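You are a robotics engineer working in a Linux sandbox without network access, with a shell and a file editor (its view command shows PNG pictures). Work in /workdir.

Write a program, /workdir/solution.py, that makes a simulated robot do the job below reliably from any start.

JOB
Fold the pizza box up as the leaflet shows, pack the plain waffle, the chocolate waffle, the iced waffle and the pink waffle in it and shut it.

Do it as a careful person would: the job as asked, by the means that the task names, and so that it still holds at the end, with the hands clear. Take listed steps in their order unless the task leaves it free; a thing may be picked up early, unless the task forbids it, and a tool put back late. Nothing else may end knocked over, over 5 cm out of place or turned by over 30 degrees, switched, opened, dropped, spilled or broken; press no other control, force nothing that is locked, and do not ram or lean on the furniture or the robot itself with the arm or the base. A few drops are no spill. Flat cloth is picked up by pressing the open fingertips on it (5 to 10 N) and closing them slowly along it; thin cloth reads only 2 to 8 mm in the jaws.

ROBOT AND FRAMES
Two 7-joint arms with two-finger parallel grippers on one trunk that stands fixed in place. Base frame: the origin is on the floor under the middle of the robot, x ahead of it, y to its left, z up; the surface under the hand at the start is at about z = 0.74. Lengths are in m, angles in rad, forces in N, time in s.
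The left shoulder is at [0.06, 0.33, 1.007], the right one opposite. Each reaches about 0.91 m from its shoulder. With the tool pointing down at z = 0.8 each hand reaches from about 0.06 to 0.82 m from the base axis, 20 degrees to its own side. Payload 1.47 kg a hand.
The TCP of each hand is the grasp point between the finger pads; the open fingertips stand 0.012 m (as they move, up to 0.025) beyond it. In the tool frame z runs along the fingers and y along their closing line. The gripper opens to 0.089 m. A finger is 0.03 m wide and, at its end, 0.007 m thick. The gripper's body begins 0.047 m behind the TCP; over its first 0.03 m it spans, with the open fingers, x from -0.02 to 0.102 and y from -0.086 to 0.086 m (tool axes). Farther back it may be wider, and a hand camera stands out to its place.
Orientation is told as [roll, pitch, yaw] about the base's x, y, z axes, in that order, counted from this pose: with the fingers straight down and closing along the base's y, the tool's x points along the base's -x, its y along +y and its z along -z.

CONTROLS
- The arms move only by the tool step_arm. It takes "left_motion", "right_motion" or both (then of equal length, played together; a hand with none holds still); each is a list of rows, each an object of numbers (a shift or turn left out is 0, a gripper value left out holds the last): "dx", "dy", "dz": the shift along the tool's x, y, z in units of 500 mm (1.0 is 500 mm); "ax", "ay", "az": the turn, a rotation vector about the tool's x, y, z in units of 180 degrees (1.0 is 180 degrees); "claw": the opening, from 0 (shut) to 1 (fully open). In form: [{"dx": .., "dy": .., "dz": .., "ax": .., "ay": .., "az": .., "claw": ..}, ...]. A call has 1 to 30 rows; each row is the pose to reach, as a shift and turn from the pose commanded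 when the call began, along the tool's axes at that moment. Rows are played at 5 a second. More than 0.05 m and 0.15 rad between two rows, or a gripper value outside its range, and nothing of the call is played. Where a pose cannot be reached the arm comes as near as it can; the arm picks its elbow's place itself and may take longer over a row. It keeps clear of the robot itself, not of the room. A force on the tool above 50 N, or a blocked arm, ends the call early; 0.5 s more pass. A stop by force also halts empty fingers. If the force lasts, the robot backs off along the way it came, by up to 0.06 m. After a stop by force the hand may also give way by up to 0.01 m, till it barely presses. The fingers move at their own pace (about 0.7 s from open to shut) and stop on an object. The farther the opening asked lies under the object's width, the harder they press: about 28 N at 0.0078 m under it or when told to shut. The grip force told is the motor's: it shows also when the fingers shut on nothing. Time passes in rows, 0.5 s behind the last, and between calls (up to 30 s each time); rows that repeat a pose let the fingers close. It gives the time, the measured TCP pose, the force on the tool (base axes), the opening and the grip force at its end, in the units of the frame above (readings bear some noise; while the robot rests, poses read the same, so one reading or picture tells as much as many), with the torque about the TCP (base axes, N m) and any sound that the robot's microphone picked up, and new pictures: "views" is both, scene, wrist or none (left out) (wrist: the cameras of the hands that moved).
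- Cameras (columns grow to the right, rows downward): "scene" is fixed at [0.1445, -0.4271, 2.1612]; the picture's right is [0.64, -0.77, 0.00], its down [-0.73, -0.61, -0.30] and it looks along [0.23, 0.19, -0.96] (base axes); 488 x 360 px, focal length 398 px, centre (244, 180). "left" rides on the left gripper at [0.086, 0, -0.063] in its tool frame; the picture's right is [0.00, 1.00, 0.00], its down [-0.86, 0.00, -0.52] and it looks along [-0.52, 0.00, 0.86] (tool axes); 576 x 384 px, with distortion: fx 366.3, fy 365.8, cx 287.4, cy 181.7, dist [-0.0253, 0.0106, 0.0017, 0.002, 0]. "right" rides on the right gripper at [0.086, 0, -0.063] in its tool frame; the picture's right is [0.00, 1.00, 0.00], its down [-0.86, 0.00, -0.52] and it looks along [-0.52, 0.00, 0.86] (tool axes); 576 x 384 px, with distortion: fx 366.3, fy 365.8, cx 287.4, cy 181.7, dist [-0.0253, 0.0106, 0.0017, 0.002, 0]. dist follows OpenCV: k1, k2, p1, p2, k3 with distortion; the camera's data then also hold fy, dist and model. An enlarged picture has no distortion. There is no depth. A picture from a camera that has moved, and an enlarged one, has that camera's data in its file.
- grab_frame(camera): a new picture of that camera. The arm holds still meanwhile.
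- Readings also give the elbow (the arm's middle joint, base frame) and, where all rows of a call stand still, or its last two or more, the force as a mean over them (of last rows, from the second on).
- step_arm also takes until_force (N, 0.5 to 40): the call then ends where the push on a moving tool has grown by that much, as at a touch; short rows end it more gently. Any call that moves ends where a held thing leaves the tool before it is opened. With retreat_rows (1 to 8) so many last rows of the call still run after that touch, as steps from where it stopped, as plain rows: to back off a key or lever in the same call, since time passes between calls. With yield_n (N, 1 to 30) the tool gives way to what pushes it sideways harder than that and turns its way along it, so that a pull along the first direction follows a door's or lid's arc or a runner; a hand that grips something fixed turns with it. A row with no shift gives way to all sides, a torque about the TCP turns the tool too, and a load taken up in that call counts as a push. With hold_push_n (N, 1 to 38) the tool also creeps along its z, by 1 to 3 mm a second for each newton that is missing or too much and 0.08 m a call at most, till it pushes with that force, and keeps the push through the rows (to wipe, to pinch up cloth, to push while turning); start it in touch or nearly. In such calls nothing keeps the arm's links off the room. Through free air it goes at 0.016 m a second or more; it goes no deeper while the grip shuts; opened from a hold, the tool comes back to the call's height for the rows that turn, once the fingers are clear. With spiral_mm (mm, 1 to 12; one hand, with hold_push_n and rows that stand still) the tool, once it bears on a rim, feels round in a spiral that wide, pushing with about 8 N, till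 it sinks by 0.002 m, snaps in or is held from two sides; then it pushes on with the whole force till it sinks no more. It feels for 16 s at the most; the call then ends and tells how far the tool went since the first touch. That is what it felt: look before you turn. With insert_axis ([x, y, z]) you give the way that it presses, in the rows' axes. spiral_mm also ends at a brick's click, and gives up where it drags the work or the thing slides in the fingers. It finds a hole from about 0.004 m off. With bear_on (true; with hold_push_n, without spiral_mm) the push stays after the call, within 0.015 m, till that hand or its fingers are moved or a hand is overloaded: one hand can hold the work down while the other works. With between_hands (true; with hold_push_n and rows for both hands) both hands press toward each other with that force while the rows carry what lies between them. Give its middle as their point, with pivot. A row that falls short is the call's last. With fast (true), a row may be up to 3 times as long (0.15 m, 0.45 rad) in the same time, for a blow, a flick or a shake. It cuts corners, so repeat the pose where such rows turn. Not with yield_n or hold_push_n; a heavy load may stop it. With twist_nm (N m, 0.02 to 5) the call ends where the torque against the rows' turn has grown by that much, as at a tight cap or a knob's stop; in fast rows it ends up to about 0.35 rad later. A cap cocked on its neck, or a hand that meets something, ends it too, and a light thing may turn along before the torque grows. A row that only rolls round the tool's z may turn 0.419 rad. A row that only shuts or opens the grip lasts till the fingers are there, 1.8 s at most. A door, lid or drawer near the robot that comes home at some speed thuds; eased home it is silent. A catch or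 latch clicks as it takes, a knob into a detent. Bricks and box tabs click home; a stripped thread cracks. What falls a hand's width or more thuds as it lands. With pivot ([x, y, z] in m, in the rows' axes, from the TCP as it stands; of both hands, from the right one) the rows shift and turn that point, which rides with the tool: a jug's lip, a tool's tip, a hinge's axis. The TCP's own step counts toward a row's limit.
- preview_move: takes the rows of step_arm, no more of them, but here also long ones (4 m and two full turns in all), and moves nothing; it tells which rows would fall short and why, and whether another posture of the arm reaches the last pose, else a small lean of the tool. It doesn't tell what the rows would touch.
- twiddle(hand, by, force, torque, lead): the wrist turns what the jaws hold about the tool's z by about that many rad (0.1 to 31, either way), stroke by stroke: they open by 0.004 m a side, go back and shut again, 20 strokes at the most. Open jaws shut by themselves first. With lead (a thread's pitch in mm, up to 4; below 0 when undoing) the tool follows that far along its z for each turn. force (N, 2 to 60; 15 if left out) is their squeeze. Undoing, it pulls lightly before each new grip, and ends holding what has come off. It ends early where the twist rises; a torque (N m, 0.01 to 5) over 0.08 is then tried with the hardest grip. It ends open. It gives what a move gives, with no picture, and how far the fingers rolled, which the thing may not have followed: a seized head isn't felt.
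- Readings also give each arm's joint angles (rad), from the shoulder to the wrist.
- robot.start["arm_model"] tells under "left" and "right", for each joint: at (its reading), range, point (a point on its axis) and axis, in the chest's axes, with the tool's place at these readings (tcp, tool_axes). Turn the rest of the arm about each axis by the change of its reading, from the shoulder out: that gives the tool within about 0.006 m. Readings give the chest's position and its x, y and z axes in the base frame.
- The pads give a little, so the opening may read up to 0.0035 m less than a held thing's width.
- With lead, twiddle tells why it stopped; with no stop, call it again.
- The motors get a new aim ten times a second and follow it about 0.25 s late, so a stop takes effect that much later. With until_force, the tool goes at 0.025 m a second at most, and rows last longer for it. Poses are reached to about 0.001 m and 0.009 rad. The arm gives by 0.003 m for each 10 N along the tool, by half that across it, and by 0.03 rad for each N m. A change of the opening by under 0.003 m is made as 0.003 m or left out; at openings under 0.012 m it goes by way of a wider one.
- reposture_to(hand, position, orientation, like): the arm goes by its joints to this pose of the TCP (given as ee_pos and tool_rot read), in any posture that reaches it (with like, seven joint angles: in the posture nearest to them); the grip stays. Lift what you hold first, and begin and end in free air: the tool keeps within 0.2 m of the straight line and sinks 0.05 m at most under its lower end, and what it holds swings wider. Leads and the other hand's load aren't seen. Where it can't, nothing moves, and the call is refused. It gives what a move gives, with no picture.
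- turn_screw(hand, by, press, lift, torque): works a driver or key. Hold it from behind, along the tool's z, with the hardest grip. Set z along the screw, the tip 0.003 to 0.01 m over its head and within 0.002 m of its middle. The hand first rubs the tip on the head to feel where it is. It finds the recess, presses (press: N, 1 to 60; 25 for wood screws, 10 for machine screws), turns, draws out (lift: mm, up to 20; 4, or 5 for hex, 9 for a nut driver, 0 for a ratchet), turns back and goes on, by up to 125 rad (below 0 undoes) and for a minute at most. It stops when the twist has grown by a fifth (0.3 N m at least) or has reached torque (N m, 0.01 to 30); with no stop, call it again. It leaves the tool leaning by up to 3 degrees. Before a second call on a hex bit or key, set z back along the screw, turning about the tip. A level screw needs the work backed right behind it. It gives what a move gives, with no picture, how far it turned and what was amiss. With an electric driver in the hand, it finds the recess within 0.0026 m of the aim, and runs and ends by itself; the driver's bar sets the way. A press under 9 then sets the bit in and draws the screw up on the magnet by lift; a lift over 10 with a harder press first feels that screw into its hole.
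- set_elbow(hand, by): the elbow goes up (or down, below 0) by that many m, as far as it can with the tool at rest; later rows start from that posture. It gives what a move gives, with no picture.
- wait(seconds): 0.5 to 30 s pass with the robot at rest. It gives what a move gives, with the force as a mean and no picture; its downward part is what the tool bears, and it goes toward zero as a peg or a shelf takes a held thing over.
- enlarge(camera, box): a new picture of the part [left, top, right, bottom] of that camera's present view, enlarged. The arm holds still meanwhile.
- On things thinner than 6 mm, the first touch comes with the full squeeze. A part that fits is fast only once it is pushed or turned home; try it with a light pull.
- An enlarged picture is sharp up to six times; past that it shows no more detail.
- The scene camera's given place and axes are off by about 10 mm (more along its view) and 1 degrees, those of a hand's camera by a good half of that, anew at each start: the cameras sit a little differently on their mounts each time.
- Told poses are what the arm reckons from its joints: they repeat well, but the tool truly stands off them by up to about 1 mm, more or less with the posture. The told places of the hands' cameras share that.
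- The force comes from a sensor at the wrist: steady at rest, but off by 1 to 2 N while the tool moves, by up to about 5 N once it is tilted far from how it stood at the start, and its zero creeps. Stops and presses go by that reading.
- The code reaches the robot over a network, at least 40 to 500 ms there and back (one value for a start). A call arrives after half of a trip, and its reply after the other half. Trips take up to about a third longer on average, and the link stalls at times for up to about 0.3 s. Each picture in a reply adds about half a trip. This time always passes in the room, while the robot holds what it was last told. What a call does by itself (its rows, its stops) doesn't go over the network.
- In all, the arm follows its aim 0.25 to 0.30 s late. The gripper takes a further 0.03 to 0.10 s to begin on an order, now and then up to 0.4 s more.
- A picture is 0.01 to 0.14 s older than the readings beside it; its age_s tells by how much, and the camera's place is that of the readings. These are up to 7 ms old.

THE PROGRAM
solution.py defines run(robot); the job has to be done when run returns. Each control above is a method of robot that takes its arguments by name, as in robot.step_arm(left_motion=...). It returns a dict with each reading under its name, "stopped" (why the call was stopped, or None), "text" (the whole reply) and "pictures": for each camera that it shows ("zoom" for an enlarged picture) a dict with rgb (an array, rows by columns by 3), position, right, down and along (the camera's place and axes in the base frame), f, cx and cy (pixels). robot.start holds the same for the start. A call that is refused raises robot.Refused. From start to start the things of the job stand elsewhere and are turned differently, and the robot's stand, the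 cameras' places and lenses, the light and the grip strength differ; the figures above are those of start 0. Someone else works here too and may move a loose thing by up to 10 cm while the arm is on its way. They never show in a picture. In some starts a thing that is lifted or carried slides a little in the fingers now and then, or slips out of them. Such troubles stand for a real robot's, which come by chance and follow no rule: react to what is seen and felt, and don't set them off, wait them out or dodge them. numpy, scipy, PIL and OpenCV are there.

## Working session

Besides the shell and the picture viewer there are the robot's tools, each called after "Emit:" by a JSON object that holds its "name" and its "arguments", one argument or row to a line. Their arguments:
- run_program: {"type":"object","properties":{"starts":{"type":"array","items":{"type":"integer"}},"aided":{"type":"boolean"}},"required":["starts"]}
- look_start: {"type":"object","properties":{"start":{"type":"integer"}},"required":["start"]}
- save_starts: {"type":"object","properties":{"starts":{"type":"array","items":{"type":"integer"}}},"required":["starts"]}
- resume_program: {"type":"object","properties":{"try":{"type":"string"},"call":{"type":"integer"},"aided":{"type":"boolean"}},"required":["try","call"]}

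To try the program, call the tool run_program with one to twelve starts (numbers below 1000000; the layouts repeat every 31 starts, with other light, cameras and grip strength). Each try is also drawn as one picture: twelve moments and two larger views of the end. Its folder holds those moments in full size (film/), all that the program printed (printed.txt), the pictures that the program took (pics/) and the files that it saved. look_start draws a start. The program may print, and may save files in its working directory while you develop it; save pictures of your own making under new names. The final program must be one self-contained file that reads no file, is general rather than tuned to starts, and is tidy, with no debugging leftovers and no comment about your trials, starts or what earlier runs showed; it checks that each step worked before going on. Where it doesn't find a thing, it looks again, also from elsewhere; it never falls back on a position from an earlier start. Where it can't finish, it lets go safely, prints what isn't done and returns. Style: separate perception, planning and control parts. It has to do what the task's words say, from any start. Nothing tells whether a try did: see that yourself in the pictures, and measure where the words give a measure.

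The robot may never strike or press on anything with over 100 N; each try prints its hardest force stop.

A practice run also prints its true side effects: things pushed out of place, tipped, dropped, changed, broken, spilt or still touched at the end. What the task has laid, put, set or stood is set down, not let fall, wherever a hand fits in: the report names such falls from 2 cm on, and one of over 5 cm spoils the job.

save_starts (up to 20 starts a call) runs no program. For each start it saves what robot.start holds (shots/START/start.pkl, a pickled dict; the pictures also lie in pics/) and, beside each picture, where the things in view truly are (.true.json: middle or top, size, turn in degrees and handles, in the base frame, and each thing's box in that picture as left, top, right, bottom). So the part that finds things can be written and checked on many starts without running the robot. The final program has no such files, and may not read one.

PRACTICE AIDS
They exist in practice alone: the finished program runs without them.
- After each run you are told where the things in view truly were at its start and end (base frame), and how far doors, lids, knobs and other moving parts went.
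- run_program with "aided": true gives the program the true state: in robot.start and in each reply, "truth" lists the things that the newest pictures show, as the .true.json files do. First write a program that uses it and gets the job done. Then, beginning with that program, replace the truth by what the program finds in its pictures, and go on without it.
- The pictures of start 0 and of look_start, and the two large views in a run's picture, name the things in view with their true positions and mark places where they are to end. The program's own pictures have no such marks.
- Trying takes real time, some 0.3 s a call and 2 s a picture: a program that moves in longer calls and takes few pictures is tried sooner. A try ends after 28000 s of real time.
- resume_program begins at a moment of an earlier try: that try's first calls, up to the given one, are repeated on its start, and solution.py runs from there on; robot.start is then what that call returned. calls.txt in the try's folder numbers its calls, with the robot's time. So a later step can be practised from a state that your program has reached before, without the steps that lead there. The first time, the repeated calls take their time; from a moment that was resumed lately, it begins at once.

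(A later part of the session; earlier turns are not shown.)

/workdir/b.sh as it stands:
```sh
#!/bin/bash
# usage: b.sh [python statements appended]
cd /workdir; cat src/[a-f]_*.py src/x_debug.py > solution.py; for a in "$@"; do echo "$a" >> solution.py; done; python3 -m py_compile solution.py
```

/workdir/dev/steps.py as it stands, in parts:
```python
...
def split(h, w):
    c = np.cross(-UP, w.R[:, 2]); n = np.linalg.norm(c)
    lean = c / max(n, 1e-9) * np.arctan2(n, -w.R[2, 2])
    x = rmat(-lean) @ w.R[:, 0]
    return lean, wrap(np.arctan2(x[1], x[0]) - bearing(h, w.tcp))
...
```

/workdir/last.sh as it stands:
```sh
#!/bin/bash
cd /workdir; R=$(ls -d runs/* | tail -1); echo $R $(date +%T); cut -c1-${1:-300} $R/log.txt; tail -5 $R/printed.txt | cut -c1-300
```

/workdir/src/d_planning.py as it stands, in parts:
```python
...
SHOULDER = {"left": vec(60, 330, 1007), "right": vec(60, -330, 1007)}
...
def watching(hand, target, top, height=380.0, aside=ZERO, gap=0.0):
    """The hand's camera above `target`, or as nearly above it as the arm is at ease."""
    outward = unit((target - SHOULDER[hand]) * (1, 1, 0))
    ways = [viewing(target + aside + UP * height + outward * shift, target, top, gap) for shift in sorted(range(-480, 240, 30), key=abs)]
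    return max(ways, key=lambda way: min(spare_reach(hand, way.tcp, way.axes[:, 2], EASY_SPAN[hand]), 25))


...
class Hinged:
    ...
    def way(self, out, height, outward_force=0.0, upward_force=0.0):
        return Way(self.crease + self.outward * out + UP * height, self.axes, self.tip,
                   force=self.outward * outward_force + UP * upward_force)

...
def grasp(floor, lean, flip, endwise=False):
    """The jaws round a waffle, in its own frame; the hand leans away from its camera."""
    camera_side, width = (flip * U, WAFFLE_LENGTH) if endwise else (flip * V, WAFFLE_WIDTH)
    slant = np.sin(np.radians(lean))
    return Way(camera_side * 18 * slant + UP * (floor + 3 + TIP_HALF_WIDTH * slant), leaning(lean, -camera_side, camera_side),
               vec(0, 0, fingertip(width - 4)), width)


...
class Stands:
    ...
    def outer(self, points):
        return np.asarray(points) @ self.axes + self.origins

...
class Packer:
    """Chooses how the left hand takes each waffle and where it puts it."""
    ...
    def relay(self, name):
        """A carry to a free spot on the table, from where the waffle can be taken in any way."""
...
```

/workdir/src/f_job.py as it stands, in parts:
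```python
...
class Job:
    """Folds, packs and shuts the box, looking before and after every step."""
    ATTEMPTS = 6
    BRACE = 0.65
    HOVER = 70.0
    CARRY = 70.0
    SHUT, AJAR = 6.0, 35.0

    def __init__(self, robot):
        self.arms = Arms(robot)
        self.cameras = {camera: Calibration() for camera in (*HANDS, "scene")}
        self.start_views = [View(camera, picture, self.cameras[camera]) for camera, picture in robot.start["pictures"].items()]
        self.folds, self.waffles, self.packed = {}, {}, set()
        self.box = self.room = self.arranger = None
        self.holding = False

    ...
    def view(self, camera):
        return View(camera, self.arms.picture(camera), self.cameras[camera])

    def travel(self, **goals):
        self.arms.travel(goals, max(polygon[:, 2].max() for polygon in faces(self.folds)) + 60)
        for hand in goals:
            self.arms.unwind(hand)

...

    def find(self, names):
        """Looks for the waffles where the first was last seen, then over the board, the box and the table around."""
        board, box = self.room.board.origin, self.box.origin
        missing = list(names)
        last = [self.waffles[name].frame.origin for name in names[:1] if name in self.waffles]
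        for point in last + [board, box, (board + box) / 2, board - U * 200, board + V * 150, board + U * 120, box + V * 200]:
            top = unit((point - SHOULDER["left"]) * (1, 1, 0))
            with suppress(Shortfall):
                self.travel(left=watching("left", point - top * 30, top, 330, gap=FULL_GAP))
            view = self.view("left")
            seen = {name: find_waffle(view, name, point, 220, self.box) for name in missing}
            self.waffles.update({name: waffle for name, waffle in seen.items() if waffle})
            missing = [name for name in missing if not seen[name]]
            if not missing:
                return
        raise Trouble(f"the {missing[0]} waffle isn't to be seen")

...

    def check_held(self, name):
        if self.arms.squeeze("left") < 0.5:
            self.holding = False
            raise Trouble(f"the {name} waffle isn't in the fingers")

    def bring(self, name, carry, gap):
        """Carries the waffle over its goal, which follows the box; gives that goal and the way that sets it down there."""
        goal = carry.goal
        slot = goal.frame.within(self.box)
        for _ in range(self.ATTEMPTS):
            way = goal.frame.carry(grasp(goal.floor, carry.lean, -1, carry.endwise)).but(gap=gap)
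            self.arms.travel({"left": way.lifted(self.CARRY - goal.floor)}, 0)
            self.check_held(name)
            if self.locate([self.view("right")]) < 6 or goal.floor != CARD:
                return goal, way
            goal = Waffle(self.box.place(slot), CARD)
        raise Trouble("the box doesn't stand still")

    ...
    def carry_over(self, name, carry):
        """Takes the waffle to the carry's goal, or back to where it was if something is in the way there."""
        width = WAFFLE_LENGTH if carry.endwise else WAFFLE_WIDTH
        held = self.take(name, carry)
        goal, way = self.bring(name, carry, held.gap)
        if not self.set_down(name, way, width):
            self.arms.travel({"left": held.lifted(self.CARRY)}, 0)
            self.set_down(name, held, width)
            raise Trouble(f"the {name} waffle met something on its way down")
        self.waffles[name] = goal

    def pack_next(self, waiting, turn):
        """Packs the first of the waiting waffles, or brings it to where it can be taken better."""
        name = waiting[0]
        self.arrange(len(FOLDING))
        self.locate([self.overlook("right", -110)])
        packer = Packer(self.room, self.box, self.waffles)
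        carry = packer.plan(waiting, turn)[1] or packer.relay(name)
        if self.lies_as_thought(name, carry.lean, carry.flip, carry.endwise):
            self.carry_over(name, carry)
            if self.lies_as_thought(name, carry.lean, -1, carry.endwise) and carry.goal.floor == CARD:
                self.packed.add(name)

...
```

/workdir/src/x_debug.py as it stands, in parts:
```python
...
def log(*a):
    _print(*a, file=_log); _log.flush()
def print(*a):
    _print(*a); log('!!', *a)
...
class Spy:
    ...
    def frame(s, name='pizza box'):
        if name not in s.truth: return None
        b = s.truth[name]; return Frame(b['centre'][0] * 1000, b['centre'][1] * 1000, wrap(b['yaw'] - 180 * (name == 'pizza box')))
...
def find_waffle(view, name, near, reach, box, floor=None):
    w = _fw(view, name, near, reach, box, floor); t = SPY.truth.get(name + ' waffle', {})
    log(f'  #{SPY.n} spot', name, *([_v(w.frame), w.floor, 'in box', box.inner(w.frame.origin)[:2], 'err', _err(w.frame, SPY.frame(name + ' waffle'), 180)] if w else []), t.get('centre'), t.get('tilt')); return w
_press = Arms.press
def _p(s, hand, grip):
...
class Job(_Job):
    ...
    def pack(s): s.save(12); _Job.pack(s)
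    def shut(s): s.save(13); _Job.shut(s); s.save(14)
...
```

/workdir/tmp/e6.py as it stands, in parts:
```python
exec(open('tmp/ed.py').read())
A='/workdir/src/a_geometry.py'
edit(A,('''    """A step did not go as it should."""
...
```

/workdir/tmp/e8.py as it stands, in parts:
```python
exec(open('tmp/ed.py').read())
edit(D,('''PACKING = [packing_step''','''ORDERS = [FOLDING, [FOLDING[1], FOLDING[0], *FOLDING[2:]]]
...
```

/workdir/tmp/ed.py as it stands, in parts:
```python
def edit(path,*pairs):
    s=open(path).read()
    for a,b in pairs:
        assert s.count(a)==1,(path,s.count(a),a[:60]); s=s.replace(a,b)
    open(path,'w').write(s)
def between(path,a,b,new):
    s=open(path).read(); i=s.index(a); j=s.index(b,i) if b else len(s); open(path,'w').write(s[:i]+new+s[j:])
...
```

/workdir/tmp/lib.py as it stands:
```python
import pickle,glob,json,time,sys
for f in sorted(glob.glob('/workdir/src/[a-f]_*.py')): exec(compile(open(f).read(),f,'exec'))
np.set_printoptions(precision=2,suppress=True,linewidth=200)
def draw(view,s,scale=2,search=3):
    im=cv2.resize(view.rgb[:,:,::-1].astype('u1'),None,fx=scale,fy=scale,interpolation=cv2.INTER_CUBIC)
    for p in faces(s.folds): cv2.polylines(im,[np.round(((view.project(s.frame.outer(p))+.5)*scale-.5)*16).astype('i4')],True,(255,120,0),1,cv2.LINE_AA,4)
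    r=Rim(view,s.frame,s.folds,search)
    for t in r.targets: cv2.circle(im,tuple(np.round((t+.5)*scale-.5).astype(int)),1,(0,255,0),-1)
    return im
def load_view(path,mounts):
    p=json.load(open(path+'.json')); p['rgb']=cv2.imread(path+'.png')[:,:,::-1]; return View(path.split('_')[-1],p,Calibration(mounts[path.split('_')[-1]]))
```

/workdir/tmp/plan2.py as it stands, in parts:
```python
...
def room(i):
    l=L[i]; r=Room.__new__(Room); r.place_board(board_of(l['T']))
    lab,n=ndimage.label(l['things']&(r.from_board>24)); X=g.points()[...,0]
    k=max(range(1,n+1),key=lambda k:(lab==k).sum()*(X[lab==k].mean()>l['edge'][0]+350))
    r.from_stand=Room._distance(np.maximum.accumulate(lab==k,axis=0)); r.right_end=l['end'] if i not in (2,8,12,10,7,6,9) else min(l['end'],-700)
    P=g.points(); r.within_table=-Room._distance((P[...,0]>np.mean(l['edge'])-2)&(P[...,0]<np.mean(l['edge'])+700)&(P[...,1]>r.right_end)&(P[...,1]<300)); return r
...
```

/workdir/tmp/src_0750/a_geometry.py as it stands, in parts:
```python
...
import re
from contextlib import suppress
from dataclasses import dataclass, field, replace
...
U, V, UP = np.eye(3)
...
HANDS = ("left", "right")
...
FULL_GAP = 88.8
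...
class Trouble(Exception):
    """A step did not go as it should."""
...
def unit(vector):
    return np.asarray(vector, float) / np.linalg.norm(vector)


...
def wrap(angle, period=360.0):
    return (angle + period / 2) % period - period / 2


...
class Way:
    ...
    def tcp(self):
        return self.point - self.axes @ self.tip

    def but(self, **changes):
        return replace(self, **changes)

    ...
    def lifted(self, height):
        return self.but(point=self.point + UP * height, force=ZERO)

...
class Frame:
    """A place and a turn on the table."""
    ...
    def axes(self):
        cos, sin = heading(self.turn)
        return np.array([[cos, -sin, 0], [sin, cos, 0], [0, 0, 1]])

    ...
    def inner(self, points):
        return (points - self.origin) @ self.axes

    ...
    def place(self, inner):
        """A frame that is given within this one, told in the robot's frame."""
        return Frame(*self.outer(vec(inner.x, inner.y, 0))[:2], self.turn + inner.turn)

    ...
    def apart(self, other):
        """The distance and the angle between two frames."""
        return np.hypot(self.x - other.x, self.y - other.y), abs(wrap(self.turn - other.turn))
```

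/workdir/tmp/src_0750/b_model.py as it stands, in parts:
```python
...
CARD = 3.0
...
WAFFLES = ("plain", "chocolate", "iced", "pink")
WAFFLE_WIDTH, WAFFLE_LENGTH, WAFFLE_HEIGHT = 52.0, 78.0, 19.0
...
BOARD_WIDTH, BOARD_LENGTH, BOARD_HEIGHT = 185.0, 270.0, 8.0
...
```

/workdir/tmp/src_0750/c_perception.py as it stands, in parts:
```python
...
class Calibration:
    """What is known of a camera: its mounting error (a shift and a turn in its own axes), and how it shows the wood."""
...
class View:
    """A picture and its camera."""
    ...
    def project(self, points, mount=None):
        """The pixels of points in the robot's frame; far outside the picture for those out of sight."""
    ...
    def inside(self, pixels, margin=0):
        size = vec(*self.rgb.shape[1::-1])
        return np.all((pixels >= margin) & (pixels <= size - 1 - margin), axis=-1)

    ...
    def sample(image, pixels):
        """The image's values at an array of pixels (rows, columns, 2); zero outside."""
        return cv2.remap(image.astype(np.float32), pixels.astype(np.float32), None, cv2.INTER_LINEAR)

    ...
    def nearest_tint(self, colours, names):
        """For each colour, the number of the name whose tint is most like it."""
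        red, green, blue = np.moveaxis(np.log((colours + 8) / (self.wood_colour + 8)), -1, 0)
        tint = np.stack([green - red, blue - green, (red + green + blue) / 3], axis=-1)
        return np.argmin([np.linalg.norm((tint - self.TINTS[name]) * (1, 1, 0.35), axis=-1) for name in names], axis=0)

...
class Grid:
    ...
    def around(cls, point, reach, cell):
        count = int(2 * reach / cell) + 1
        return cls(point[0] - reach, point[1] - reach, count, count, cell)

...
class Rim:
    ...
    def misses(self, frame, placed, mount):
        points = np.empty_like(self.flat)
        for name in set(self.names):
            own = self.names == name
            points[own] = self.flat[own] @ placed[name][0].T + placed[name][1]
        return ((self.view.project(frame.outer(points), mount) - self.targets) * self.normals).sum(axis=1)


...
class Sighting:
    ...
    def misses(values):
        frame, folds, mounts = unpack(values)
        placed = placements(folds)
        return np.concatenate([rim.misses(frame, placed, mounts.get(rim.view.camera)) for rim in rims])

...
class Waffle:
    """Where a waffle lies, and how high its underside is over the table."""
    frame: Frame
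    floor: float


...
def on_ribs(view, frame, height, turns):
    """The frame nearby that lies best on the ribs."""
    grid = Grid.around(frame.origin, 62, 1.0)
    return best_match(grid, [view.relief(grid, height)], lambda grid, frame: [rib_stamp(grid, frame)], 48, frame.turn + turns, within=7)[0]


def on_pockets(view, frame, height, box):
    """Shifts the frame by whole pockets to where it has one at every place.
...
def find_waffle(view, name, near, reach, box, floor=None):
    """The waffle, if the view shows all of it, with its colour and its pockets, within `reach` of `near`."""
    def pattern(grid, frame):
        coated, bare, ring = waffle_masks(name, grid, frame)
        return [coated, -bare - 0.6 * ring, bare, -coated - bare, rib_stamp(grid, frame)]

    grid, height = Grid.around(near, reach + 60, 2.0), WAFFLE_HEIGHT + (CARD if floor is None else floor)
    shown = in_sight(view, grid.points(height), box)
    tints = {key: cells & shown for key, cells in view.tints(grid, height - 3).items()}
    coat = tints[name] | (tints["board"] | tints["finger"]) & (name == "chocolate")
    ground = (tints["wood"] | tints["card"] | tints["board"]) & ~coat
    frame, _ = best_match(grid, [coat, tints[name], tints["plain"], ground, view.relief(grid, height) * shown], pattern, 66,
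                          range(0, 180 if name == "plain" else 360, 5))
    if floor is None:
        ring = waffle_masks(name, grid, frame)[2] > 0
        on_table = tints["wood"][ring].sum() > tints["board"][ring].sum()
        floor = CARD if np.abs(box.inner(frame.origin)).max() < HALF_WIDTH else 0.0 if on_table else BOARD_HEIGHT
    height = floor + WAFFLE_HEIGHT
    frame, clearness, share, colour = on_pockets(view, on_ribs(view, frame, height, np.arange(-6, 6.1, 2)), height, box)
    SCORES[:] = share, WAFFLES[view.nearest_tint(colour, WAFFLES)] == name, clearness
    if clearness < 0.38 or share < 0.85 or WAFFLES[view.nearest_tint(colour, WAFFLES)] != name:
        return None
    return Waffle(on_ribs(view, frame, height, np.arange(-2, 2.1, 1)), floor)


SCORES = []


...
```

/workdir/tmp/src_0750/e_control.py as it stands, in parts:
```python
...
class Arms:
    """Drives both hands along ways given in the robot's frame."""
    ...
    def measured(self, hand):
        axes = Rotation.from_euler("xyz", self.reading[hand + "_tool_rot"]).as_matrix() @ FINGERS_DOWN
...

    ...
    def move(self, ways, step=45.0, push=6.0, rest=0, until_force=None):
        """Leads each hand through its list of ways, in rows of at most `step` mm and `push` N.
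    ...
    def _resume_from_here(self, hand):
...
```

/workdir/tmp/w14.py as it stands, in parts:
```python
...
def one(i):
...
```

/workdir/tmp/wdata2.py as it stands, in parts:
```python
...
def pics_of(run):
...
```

```bash
cd /workdir; ./last.sh 160 | tail -32; cat > tmp/w20.py <<'EOF'
exec(open('tmp/lib.py').read())
O=pickle.load(open('runs/080_start1071/close.pkl','rb'))
ims=[cv2.resize(np.asarray(o[k]['rgb'])[:,:,::-1].astype('u1'),(288,192),interpolation=cv2.INTER_AREA) for k in 'ab' for o in O]
cv2.imwrite('tmp/a.png',np.vstack([np.hstack(ims[i:i+6]) for i in (0,12,6,18)]))
EOF
python3 tmp/w20.py
```

```text
  #486 spot chocolate [562. 202. 273.] 8.0 in box [105.9 339. ] err [-2.  -0.9  0. ] [0.563, 0.2, 0.757] 0
  #486 spot iced [695. 125. 271.] 8.0 in box [247.2 278.6] err [-1. -1.  0.] [0.696, 0.124, 0.757] 0
  #486 spot pink [687. 213. 277.] 8.0 in box [228.6 365. ] err [-1.1 -0.9  0. ] [0.688, 0.212, 0.757] 0
  #488 spot plain [572. 113.  98.] 8.0 in box [126.5 251.8] err [  2.4 -11.4   0. ] [0.583, 0.117, 0.757] 0
  #490 spot plain [598. 122.  98.] 8.0 in box [151.2 263.9] err [ 0.7 -2.1  0. ] [0.6, 0.123, 0.757] 0
the plain waffle isn't where it was
  #492 spot plain [599. 124.  98.] 8.0 in box [152. 266.] err [-1.1 -0.9  0. ] [0.6, 0.123, 0.757] 0
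  #492 spot chocolate [562. 203. 272.] 8.0 in box [105.7 340. ] err [-3.  -0.8 -1. ] [0.563, 0.2, 0.757] 0
  #492 spot iced [0.696, 0.124, 0.757] 0
  #492 spot pink [687. 213. 277.] 8.0 in box [228.6 365. ] err [-1.1 -0.9  0. ] [0.688, 0.212, 0.757] 0
  #494 spot iced [695. 124. 271.] 8.0 in box [247.3 277.6] err [-0. -1.  0.] [0.696, 0.124, 0.757] 0
  #496 spot plain [598. 122.  98.] 8.0 in box [151.2 263.9] err [ 0.7 -2.1  0. ] [0.6, 0.123, 0.757] 0
  #498 spot plain [598. 122.  98.] 8.0 in box [151.2 263.9] err [ 0.7 -2.1  0. ] [0.6, 0.123, 0.757] 0
plain 0 3.0
plain 12 2.2
plain -12 1.8
  #522 spot chocolate [561. 200. 273.] 8.0 in box [105.1 336.9] err [-0.1 -2.   0. ] [0.563, 0.2, 0.757] 0
  #524 spot chocolate [561. 200. 273.] 8.0 in box [105.1 336.9] err [-0.1 -2.   0. ] [0.563, 0.2, 0.757] 0
chocolate 0 2.8
chocolate -22 2.6
chocolate 8 2.2
  #548 spot iced [694. 124. 271.] 8.0 in box [246.3 277.5] err [-0. -2.  0.] [0.696, 0.124, 0.757] 0
  #550 spot iced [694. 124. 271.] 8.0 in box [246.3 277.5] err [-0. -2.  0.] [0.696, 0.124, 0.757] 0
iced 0 1.8
iced 22 1.9
iced -8 2.3
  #574 spot pink [686. 211. 277.] 8.0 in box [227.9 362.9] err [ 0.7 -2.1  0. ] [0.688, 0.212, 0.757] 0
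  #576 spot pink [686. 211. 277.] 8.0 in box [227.9 362.9] err [ 0.7 -2.1  0. ] [0.688, 0.212, 0.757] 0
pink 0 2.9
pink 12 1.7
pink -12 2.0
end 1184.8 BW=28 fW=98 nW=96 FL=47
```

View /workdir/tmp/a.png

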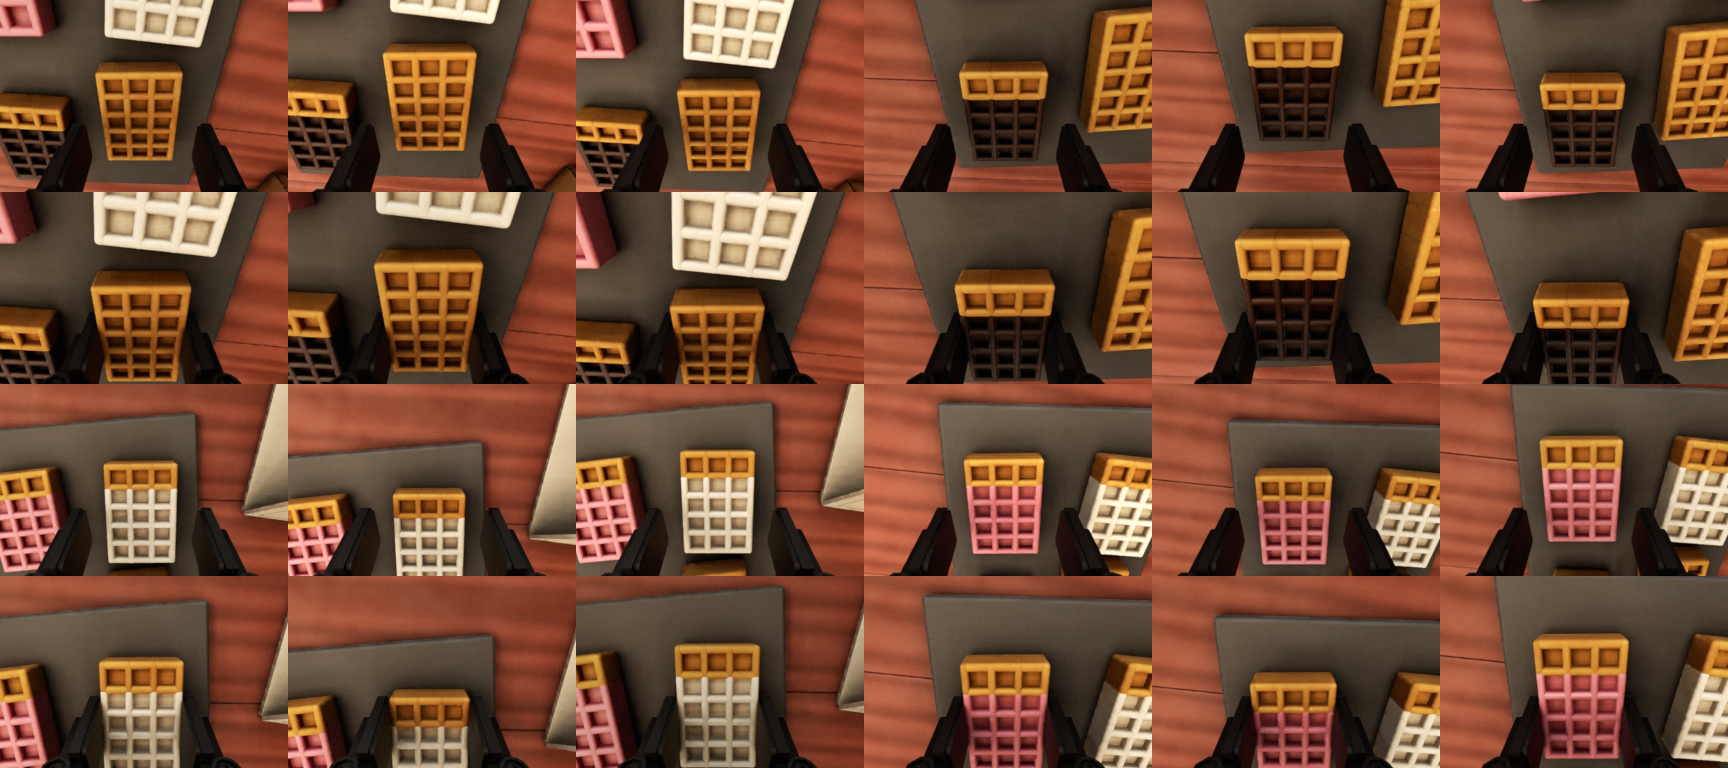

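```bash
cd /workdir; cat > tmp/w21.py <<'EOF'
exec(open('tmp/lib.py').read())
O=pickle.load(open('runs/080_start1071/close.pkl','rb'))
for o in O:
    fr=Frame(*o['frame']); T=Frame(*o['true']); box=Frame(*o['box']); t=f"{o['name']:10s} lean {o['lean']:2d} true {fr.inner(T.origin)[:2]}"
    for k in 'ab':
        v=View('left',o[k],Calibration(o['mount'],o['wood'])); h=o['floor']+19
        f,c,s,_=on_pockets(v,on_ribs(v,fr,h,[0]),h,box); w=find_waffle(v,o['name'],fr.origin,30,box,o['floor'])
        t+=f" | {fr.inner(f.origin)[:2]} c {c:.2f} s {s:.2f} {fr.inner(w.frame.origin)[:2] if w else None}"
    print(t)
EOF
python3 tmp/w21.py
```

```text
plain      lean  0 true [-0.28 -1.98] | [0. 0.] c 1.00 s 1.00 [0. 0.] | [-2.12 -0.71] c 0.92 s 1.00 [-2.12 -0.71]
plain      lean  0 true [ -1.27 -13.84] | [ -1.7  -12.54] c 1.00 s 1.00 [ -1.67 -11.88] | [ -1.7  -12.54] c 0.78 s 1.00 [ -1.81 -12.87]
plain      lean  0 true [-0.28 10.02] | [-2.4  12.11] c 1.00 s 1.00 [-2.43 11.45] | [-17.41  11.97] c 0.75 s 0.88 [-15.32  12.02]
chocolate  lean  0 true [1.1  1.94] | [0. 0.] c 1.00 s 1.00 [0. 0.] | [  2.05 -28.71] c 0.76 s 0.65 None
chocolate  lean  0 true [ 1.16 24.94] | [ 0.37 21.79] c 0.97 s 1.00 [ 1.15 21.97] | [ 0.37 21.79] c 0.76 s 1.00 [ 1.2  22.97]
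chocolate  lean  0 true [ 1.16 -5.06] | [ 1.68 -6.1 ] c 1.00 s 1.00 [ 1.63 -7.1 ] | [2.68 8.65] c 0.65 s 1.00 None
iced       lean 20 true [0.03 2.  ] | [ 1.   -0.02] c 0.88 s 1.00 [ 1.   -0.02] | [ 16.  -29.6] c 0.62 s 0.47 None
iced       lean 20 true [  0.03 -20.  ] | [  1.89 -20.83] c 0.82 s 0.88 [  1.62 -22.03] | [ 15.91 -19.8 ] c 0.56 s 0.62 None
iced       lean 20 true [ 0.03 10.  ] | [  0.9  -20.82] c 0.79 s 0.88 [  0.67 -20.6 ] | [  0.91 -34.62] c 0.61 s 0.42 None
pink       lean 10 true [0.24 1.99] | [ 0.99 -0.12] c 0.99 s 1.00 [ 0.99 -0.12] | [17.11 15.67] c 0.58 s 1.00 None
pink       lean 10 true [  0.24 -10.01] | [  1.36 -11.94] c 1.00 s 1.00 [  1.52 -12.28] | [ 17.48 -10.95] c 0.67 s 0.80 None
pink       lean 10 true [ 0.24 13.99] | [ 1.74 12.57] c 0.99 s 1.00 [ 1.46 11.91] | [ 1.74 12.57] c 0.74 s 1.00 [ 1.58 12.9 ]
```

```bash
cd /workdir; cat > tmp/w22.py <<'EOF'
exec(open('tmp/wdata2.py').read().split('def cases')[0])
run='runs/080_start1071'; O=pickle.load(open(run+'/close.pkl','rb')); P=pics_of(run); H=dict(zip(WAFFLES,(498,524,550,576)))
def strip(view,frame,floor,reach):
    u,v=np.mgrid[-18:19,-reach:reach+1].astype(float)
    px=view.project(frame.outer(np.dstack([u,v,np.full(u.shape,floor+WAFFLE_HEIGHT)])))
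    level=np.log(view.sample(cv2.GaussianBlur(view.rgb,(0,0),1.5),px)+8)
    return level,view.inside(px).all(axis=0)
def feats(level):
    g=level.mean(axis=2,keepdims=True); 
    return np.dstack([g-cv2.GaussianBlur(g,(0,0),8)[...,None], (level-g)*1.5])
ims=[]
for o in O:
    cal=Calibration(o['mount'],o['wood']); p=json.load(open(P[H[o['name']]]+'.json')); p['rgb']=cv2.imread(P[H[o['name']]]+'.png')[:,:,::-1]
    hv=View('left',p,cal); cv=View('left',o['b'],cal); fr=Frame(*o['frame']); orig=fr.place(Frame(0,-o['off'],0))
    a,ia=strip(hv,orig,o['floor'],50); b,ib=strip(cv,fr,o['floor'],90); fa,fb=feats(a),feats(b); sc=[]
    for s in range(81):
        m=ia&ib[s:s+101]; x,y=fa[:,m],fb[:,s:s+101][:,m]; x=x-x.mean((0,1)); y=y-y.mean((0,1))
        sc.append((x*y).sum()/np.sqrt((x*x).sum()*(y*y).sum()))
    sc=np.array(sc); k=sc.argmax(); rest=np.where(abs(np.arange(81)-k)>7,sc,-1)
    print(o['name'],-o['off'],'->',k-40,round(sc[k],2),'second',rest.argmax()-40,round(rest.max(),2))
    A=np.zeros_like(b); A[:,40:141]=a; ims.append(np.hstack([np.exp(A)-8,np.exp(b)-8]))
cv2.imwrite('tmp/a.png',cv2.resize(np.vstack(ims).clip(0,255).astype('u1')[:,:,::-1],None,fx=2,fy=2))
EOF
python3 tmp/w22.py
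```

```text
plain 0 -> -1 0.62 second -15 0.33
plain -12 -> -13 0.73 second -27 0.25
plain 12 -> 11 0.49 second -3 0.36
chocolate 0 -> 1 0.72 second 15 0.4
chocolate 22 -> 23 0.73 second 38 0.36
chocolate -8 -> -6 0.66 second 8 0.43
iced 0 -> 1 0.87 second 9 0.4
iced -22 -> -20 0.83 second -28 0.34
iced 8 -> 9 0.92 second 1 0.38
pink 0 -> 1 0.82 second -13 0.34
pink -12 -> -11 0.81 second 3 0.41
pink 12 -> 12 0.82 second -2 0.3
```

View /workdir/tmp/a.png

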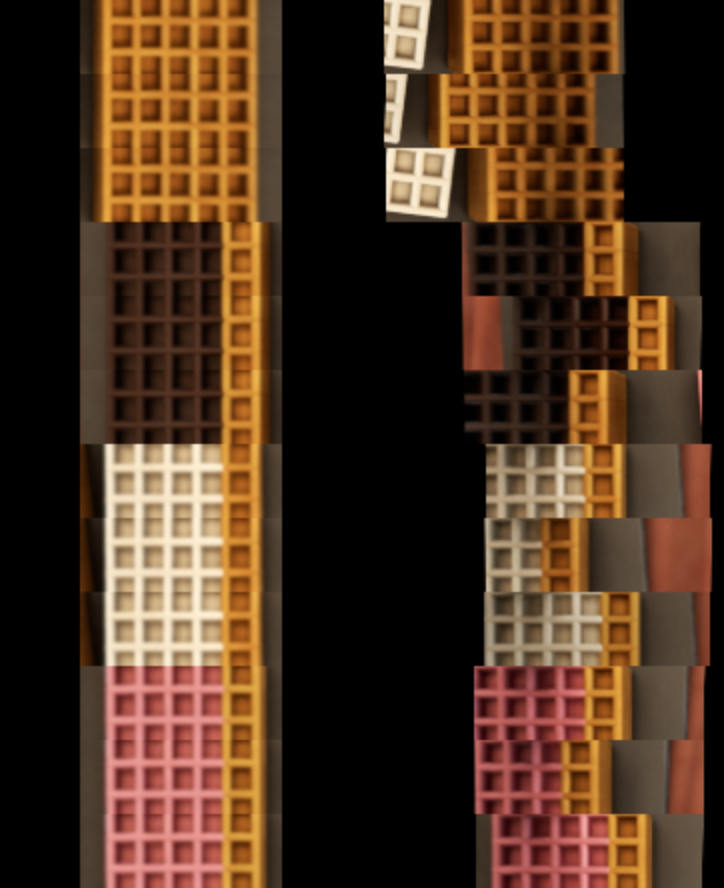

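```bash
cd /workdir; cat > tmp/e9.py <<'EOF'
exec(open('tmp/ed.py').read())
edit(C,('''    """Where a waffle lies, and how high its underside is over the table."""
    frame: Frame
    floor: float
''','''    """Where a waffle lies, how high its underside is over the table, and the view in which that was seen."""
    frame: Frame
    floor: float
    view: View = None
'''),
('''    SCORES[:] = share, WAFFLES[view.nearest_tint(colour, WAFFLES)] == name, clearness
''',''),
('''np.arange(-2, 2.1, 1)), floor)


SCORES = []
''','''np.arange(-2, 2.1, 1)), floor, view)


def drift(waffle, view):
    """How far along its length the waffle has gone between the view that it was found in and this one."""
    def strip(view, reach):
        u, v = np.mgrid[-18:19, -reach:reach + 1]
        pixels = view.project(waffle.frame.outer(np.dstack([u, v, np.full(u.shape, waffle.floor + WAFFLE_HEIGHT)])))
        level = np.log(view.sample(cv2.GaussianBlur(view.rgb, (0, 0), 1.5), pixels) + 8)
        grey = level.mean(axis=2)
        return np.dstack([grey - cv2.GaussianBlur(grey, (0, 0), 8), 1.5 * (level - grey[..., None])]), view.inside(pixels).all(axis=0)

    def likeness(shift):
        part = slice(shift + 40, shift + 141)
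        both = shown_before & shown_now[part]
        if both.sum() < 35:
            return -1.0
        a, b = (values - values.mean(axis=(0, 1)) for values in (before[:, both], now[:, part][:, both]))
        return (a * b).sum() / (np.linalg.norm(a) * np.linalg.norm(b) + 1e-9)

    (before, shown_before), (now, shown_now) = strip(waffle.view, 50), strip(view, 90)
    return max(sorted(range(-40, 41), key=abs), key=likeness)
'''))
between(F,'    def find(self, names):','    def check_held','''    def find(self, names, floor=None):
        """Looks for the waffles where the first was last seen, then over the board, the box and the table around."""
        board, box = self.room.board.origin, self.box.origin
        missing = list(names)
        last = [self.waffles[name].frame.origin for name in names[:1] if name in self.waffles]
        for point in last + [board, box, (board + box) / 2, board - U * 200, board + V * 150, board + U * 120, box + V * 200]:
            top = unit((point - SHOULDER["left"]) * (1, 1, 0))
            with suppress(Shortfall):
                self.travel(left=watching("left", point - top * 30, top, 330, gap=FULL_GAP))
            view = self.view("left")
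            seen = {name: find_waffle(view, name, point, 220, self.box, floor) for name in missing}
            self.waffles.update({name: waffle for name, waffle in seen.items() if waffle})
            missing = [name for name in missing if not seen[name]]
            if not missing:
                return
        raise Trouble(f"the {missing[0]} waffle isn't to be seen")

    def hover(self, waffle, lean, flip, endwise):
        self.travel(left=waffle.frame.carry(grasp(waffle.floor, lean, flip, endwise)).lifted(self.HOVER).but(gap=FULL_GAP))

    def lies_as_thought(self, name, lean, flip, endwise):
        """Hovers over the waffle, notes exactly where it lies and tells whether it was thought to lie there."""
        waffle = self.waffles[name]
        self.hover(waffle, lean, flip, endwise)
        seen = find_waffle(self.view("left"), name, waffle.frame.origin, 30, self.box, waffle.floor)
        turn = seen and wrap(seen.frame.turn - waffle.frame.turn, 180)
        as_thought = seen and seen.frame.apart(waffle.frame)[0] < 11 and abs(turn) < 12
        if not seen or not as_thought and waffle.floor != CARD:
            self.misses[name] += 1
            raise Trouble(f"the {name} waffle isn't where it was")
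        self.misses[name] = 0
        self.waffles[name] = replace(seen, frame=replace(seen.frame, turn=waffle.frame.turn + turn))
        return as_thought

    def take(self, name, carry):
        """Grips the waffle softly and lifts it; gives the way in which it was gripped. One that lies askew is taken by feel."""
        waffle = self.waffles[name]
        askew = waffle.floor == self.ASKEW
        floor, spread, above = (BOARD_HEIGHT, 2 * Packer.APPROACH, 60) if askew else (waffle.floor, Packer.APPROACH, 24)
        grip = waffle.frame.carry(grasp(floor, carry.lean, carry.flip, carry.endwise))
        opened = grip.but(gap=min(grip.gap + spread, FULL_GAP))
        self.arms.move({"left": [opened.lifted(above)]}, 20)
        if self.arms.move({"left": [opened]}, 2, until_force=3):
            rise = self.arms.way["left"].tcp[2] - grip.tcp[2]
            if rise > BOARD_HEIGHT and not askew:
                raise Trouble(f"a finger met something beside the {name} waffle")
            grip = grip.but(tip=grip.tip - grip.axes.T @ UP * (rise + 1.5))
        for squeeze in (-2, 1.5, 5, 8.2) if askew else (5, 8.2):
            held = grip.but(gap=grip.gap - squeeze)
            self.arms.move({"left": [held]}, rest=2)
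            if self.arms.squeeze("left") > 1.5:
                break
        if not askew and self.regrips[name] < 2 and abs(drift(waffle, self.view("left"))) > 7:
            self.regrips[name] += 1
            raise Trouble(f"the {name} waffle isn't held by its middle")
        self.holding = True
        self.arms.move({"left": [held.lifted(10), held.lifted(self.CARRY - floor)]}, 12)
        self.check_held(name)
        return held

''')
edit(F,('''    def bring(self, name, carry, gap):''','''    def bring(self, name, carry, held):'''),
('''carry.lean, -1, carry.endwise)).but(gap=gap)''','''carry.lean, -1, carry.endwise)).but(tip=held.tip, gap=held.gap)'''),
('''self.bring(name, carry, held.gap)''','''self.bring(name, carry, held)'''),
('''    def pack_next(self, waiting, turn):
        """Packs the first of the waiting waffles, or brings it to where it can be taken better."""
        name = waiting[0]
''','''    def lay_flat(self, name):
        """Brings a waffle that rests on a wall or on another one to a free spot on the table."""
        self.misses[name] = 0
        self.find([name], self.ASKEW)
        carry = Packer(self.room, self.box, self.waffles).relay(name)
        self.hover(self.waffles[name], carry.lean, carry.flip, carry.endwise)
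        self.carry_over(name, carry)
        self.find([name])

    def pack_next(self, waiting, turn):
        """Packs the first of the waiting waffles, or brings it to where it can be taken better."""
        name = waiting[0]
        if self.misses[name] > 1:
            self.lay_flat(name)
'''),
('''    CARRY = 70.0
''','''    CARRY = 70.0
    ASKEW = 25.0
'''),
('''        self.box = self.room = self.arranger = None
''','''        self.misses, self.regrips = Counter(), Counter()
        self.box = self.room = self.arranger = None
'''))
edit('/workdir/src/a_geometry.py',('from contextlib','from collections import Counter\nfrom contextlib'))
edit(X,('''_press = Arms.press''','''_dr = drift
def drift(w, v):
    d = _dr(w, v); log('   drift', d); return d
_press = Arms.press'''))
EOF
python3 tmp/e9.py; sed -i 's/SCORES/[]/' tmp/w14.py; ./b.sh "RESUME='/workdir/runs/078_start1071/state_12.pkl'"; grep -n "" runs/078_start1071/calls.txt | sed -n '500,512p' | cut -c1-100
```

```text
500:500 1049.3 s step_arm
501:501 1050.7 s step_arm
502:502 1052.9 s step_arm
503:503 1055.0 s step_arm
504:504 1055.0 s grab_frame
505:505 1057.9 s step_arm
506:506 1062.1 s step_arm
507:507 1063.8 s step_arm
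508:508 1065.8 s step_arm
509:509 1065.9 s grab_frame
510:510 1070.3 s step_arm
511:511 1070.3 s grab_frame
512:512 1076.8 s step_arm
```

```bash
cd /workdir; cat > tmp/t2.py <<'EOF'
RESUME='/workdir/runs/078_start1071/state_12.pkl'
def TEST(job):
    for h in HANDS:
        job.arms.way[h]=job.arms.measured(h); job.arms._resume_from_here(h)
    job.pack(); job.shut()
EOF
./b.sh "$(cat tmp/t2.py)"
```

```text
(no output)
```

Emit:
{"name": "resume_program", "arguments": {
  "try": "078_start1071",
  "call": 503,
  "aided": true
}}

```text
start 1071: the program ran to its end; ended at 2013 s after 394 calls; force stops 0; side effects: none; picture: runs/081_start1071/film.png
truly, at the start (base frame, m): pizza box middle [0.42, -0.226, 0.741], turned 159.0 degrees; plain waffle middle [0.571, 0.113, 0.757], turned -82.0 degrees; pizza box inside top [0.419, -0.228, 0.743], turned 159.0 degrees; chocolate waffle middle [0.563, 0.2, 0.757], turned -87.0 degrees; iced waffle middle [0.696, 0.124, 0.757], turned -89.0 degrees; pink waffle middle [0.688, 0.212, 0.757], turned -83.0 degrees; pizza box front wall middle [0.467, -0.105, 0.741], turned to -0.0 degrees (shut 90.0, open 0.0); pizza box right side middle [0.303, -0.181, 0.741], turned to 0.0 degrees (shut 90.0, open 0.0); pizza box wall top middle [0.477, -0.079, 0.741], turned to 0.0 degrees (shut 90.0, open 0.0); pizza box left side middle [0.537, -0.272, 0.741], turned to 0.0 degrees (shut 90.0, open 0.0); pizza box right front ear middle [0.351, -0.057, 0.741], turned to -0.0 degrees (shut 90.0, open 0.0); pizza box inner wall middle [0.487, -0.054, 0.741], turned to 0.0 degrees (shut 90.0, open 0.0); pizza box back wall middle [0.372, -0.348, 0.741], turned to -0.0 degrees (shut 90.0, open 0.0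); pizza box left front ear middle [0.585, -0.149, 0.741], turned to -0.0 degrees (shut 90.0, open 0.0); pizza box right back ear middle [0.255, -0.302, 0.741], turned to 0.0 degrees (shut 90.0, open 0.0); pizza box left back ear middle [0.489, -0.393, 0.741], turned to 0.0 degrees (shut 90.0, open 0.0)
truly, at the end (base frame, m): pizza box middle [0.415, -0.123, 0.741], turned 173.0 degrees; plain waffle middle [0.482, -0.098, 0.774], turned -97.0 degrees; pizza box inside top [0.414, -0.125, 0.743], turned 173.0 degrees; chocolate waffle middle [0.563, 0.2, 0.757], turned -87.0 degrees; iced waffle middle [0.696, 0.124, 0.757], turned -89.0 degrees; pink waffle middle [0.688, 0.212, 0.757], turned -83.0 degrees; waffle board middle [0.629, 0.162, 0.744], turned -85.0 degrees; pizza box left lid wing middle [0.48, -0.364, 0.832], turned to 98.0 degrees (shut 90.0, open 0.0); pizza box lid middle [0.385, -0.359, 0.814], turned to 1.5 degrees (shut 90.0, open 0.0); pizza box right lid wing middle [0.292, -0.341, 0.832], turned to 96.0 degrees (shut 90.0, open 0.0); pizza box lid flap middle [0.374, -0.451, 0.883], turned to 47.4 degrees (shut 90.0, open 0.0); pizza box left back ear middle [0.476, -0.236, 0.766], turned to 87.3 degrees (shut 90.0, open 0.0); pizza box back wall middle [0.399, -0.25, 0.753], turned to 28.0 degrees (shut 90.0, open 0.0); pizza box right back ear middle [0.328, -0.217, 0.765], turned to 88.7 degrees (shut 90.0, open 0.0); pizza box left side middle [0.515, -0.136, 0.766], turned to 89.5 degrees (shut 90.0, open 0.0); pizza box right side middle [0.314, -0.111, 0.766], turned to 90.6 degrees (shut 90.0, open 0.0)
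truly, parts that move: pizza box front wall turns from 90 (shut) to 0 (open) degrees: -0 at the start, -0 to 89.4 on the way, 89.4 at the end; pizza box right side turns from 90 (shut) to 0 (open) degrees: 0 at the start, 0 to 90.6 on the way, 90.6 at the end; pizza box wall top turns from 90 (shut) to 0 (open) degrees: 0 at the start, 0 to 86.7 on the way, 86.7 at the end; pizza box left side turns from 90 (shut) to 0 (open) degrees: 0 at the start, 0 to 89.5 on the way, 89.5 at the end; pizza box right front ear turns from 90 (shut) to 0 (open) degrees: -0 at the start, -0 to 89.6 on the way, 89.6 at the end; pizza box inner wall turns from 90 (shut) to 0 (open) degrees: 0 at the start, 0 to 92.4 on the way, 92.4 at the end; pizza box back wall turns from 90 (shut) to 0 (open) degrees: -0 at the start, -0 to 28 on the way, 28 at the end; pizza box left front ear turns from 90 (shut) to 0 (open) degrees: -0 at the start, -0 to 89.6 on the way, 89.6 at the end
trying again: the plain waffle isn't where it was
trying again: the plain waffle isn't where it was
trying again: the plain waffle isn't in the fingers
trying again: the plain waffle isn't where it was
trying again: the plain waffle isn't where it was
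trying again: the plain waffle isn't in the fingers
trying again: the plain waffle isn't where it was
trying again: the plain waffle isn't where it was
trying again: the plain waffle isn't in the fingers
trying again: the plain waffle isn't where it was
trying again: the plain waffle isn't where it was
trying again: the plain waffle isn't in the fingers
trying again: the plain waffle isn't where it was
trying again: the plain waffle isn't where it was
trying again: the plain waffle isn't in the fingers
trying again: the plain waffle isn't where it was
trying again: the plain waffle isn't where it was
trying again: the plain waffle isn't in the fingers
trying again: the plain waffle isn't where it was
trying again: the plain waffle isn't where it was
trying again: the plain waffle isn't to be seen
trying again: the plain waffle isn't where it was
trying again: the plain waffle isn't where it was
trying again: the plain waffle isn't in the fingers
```

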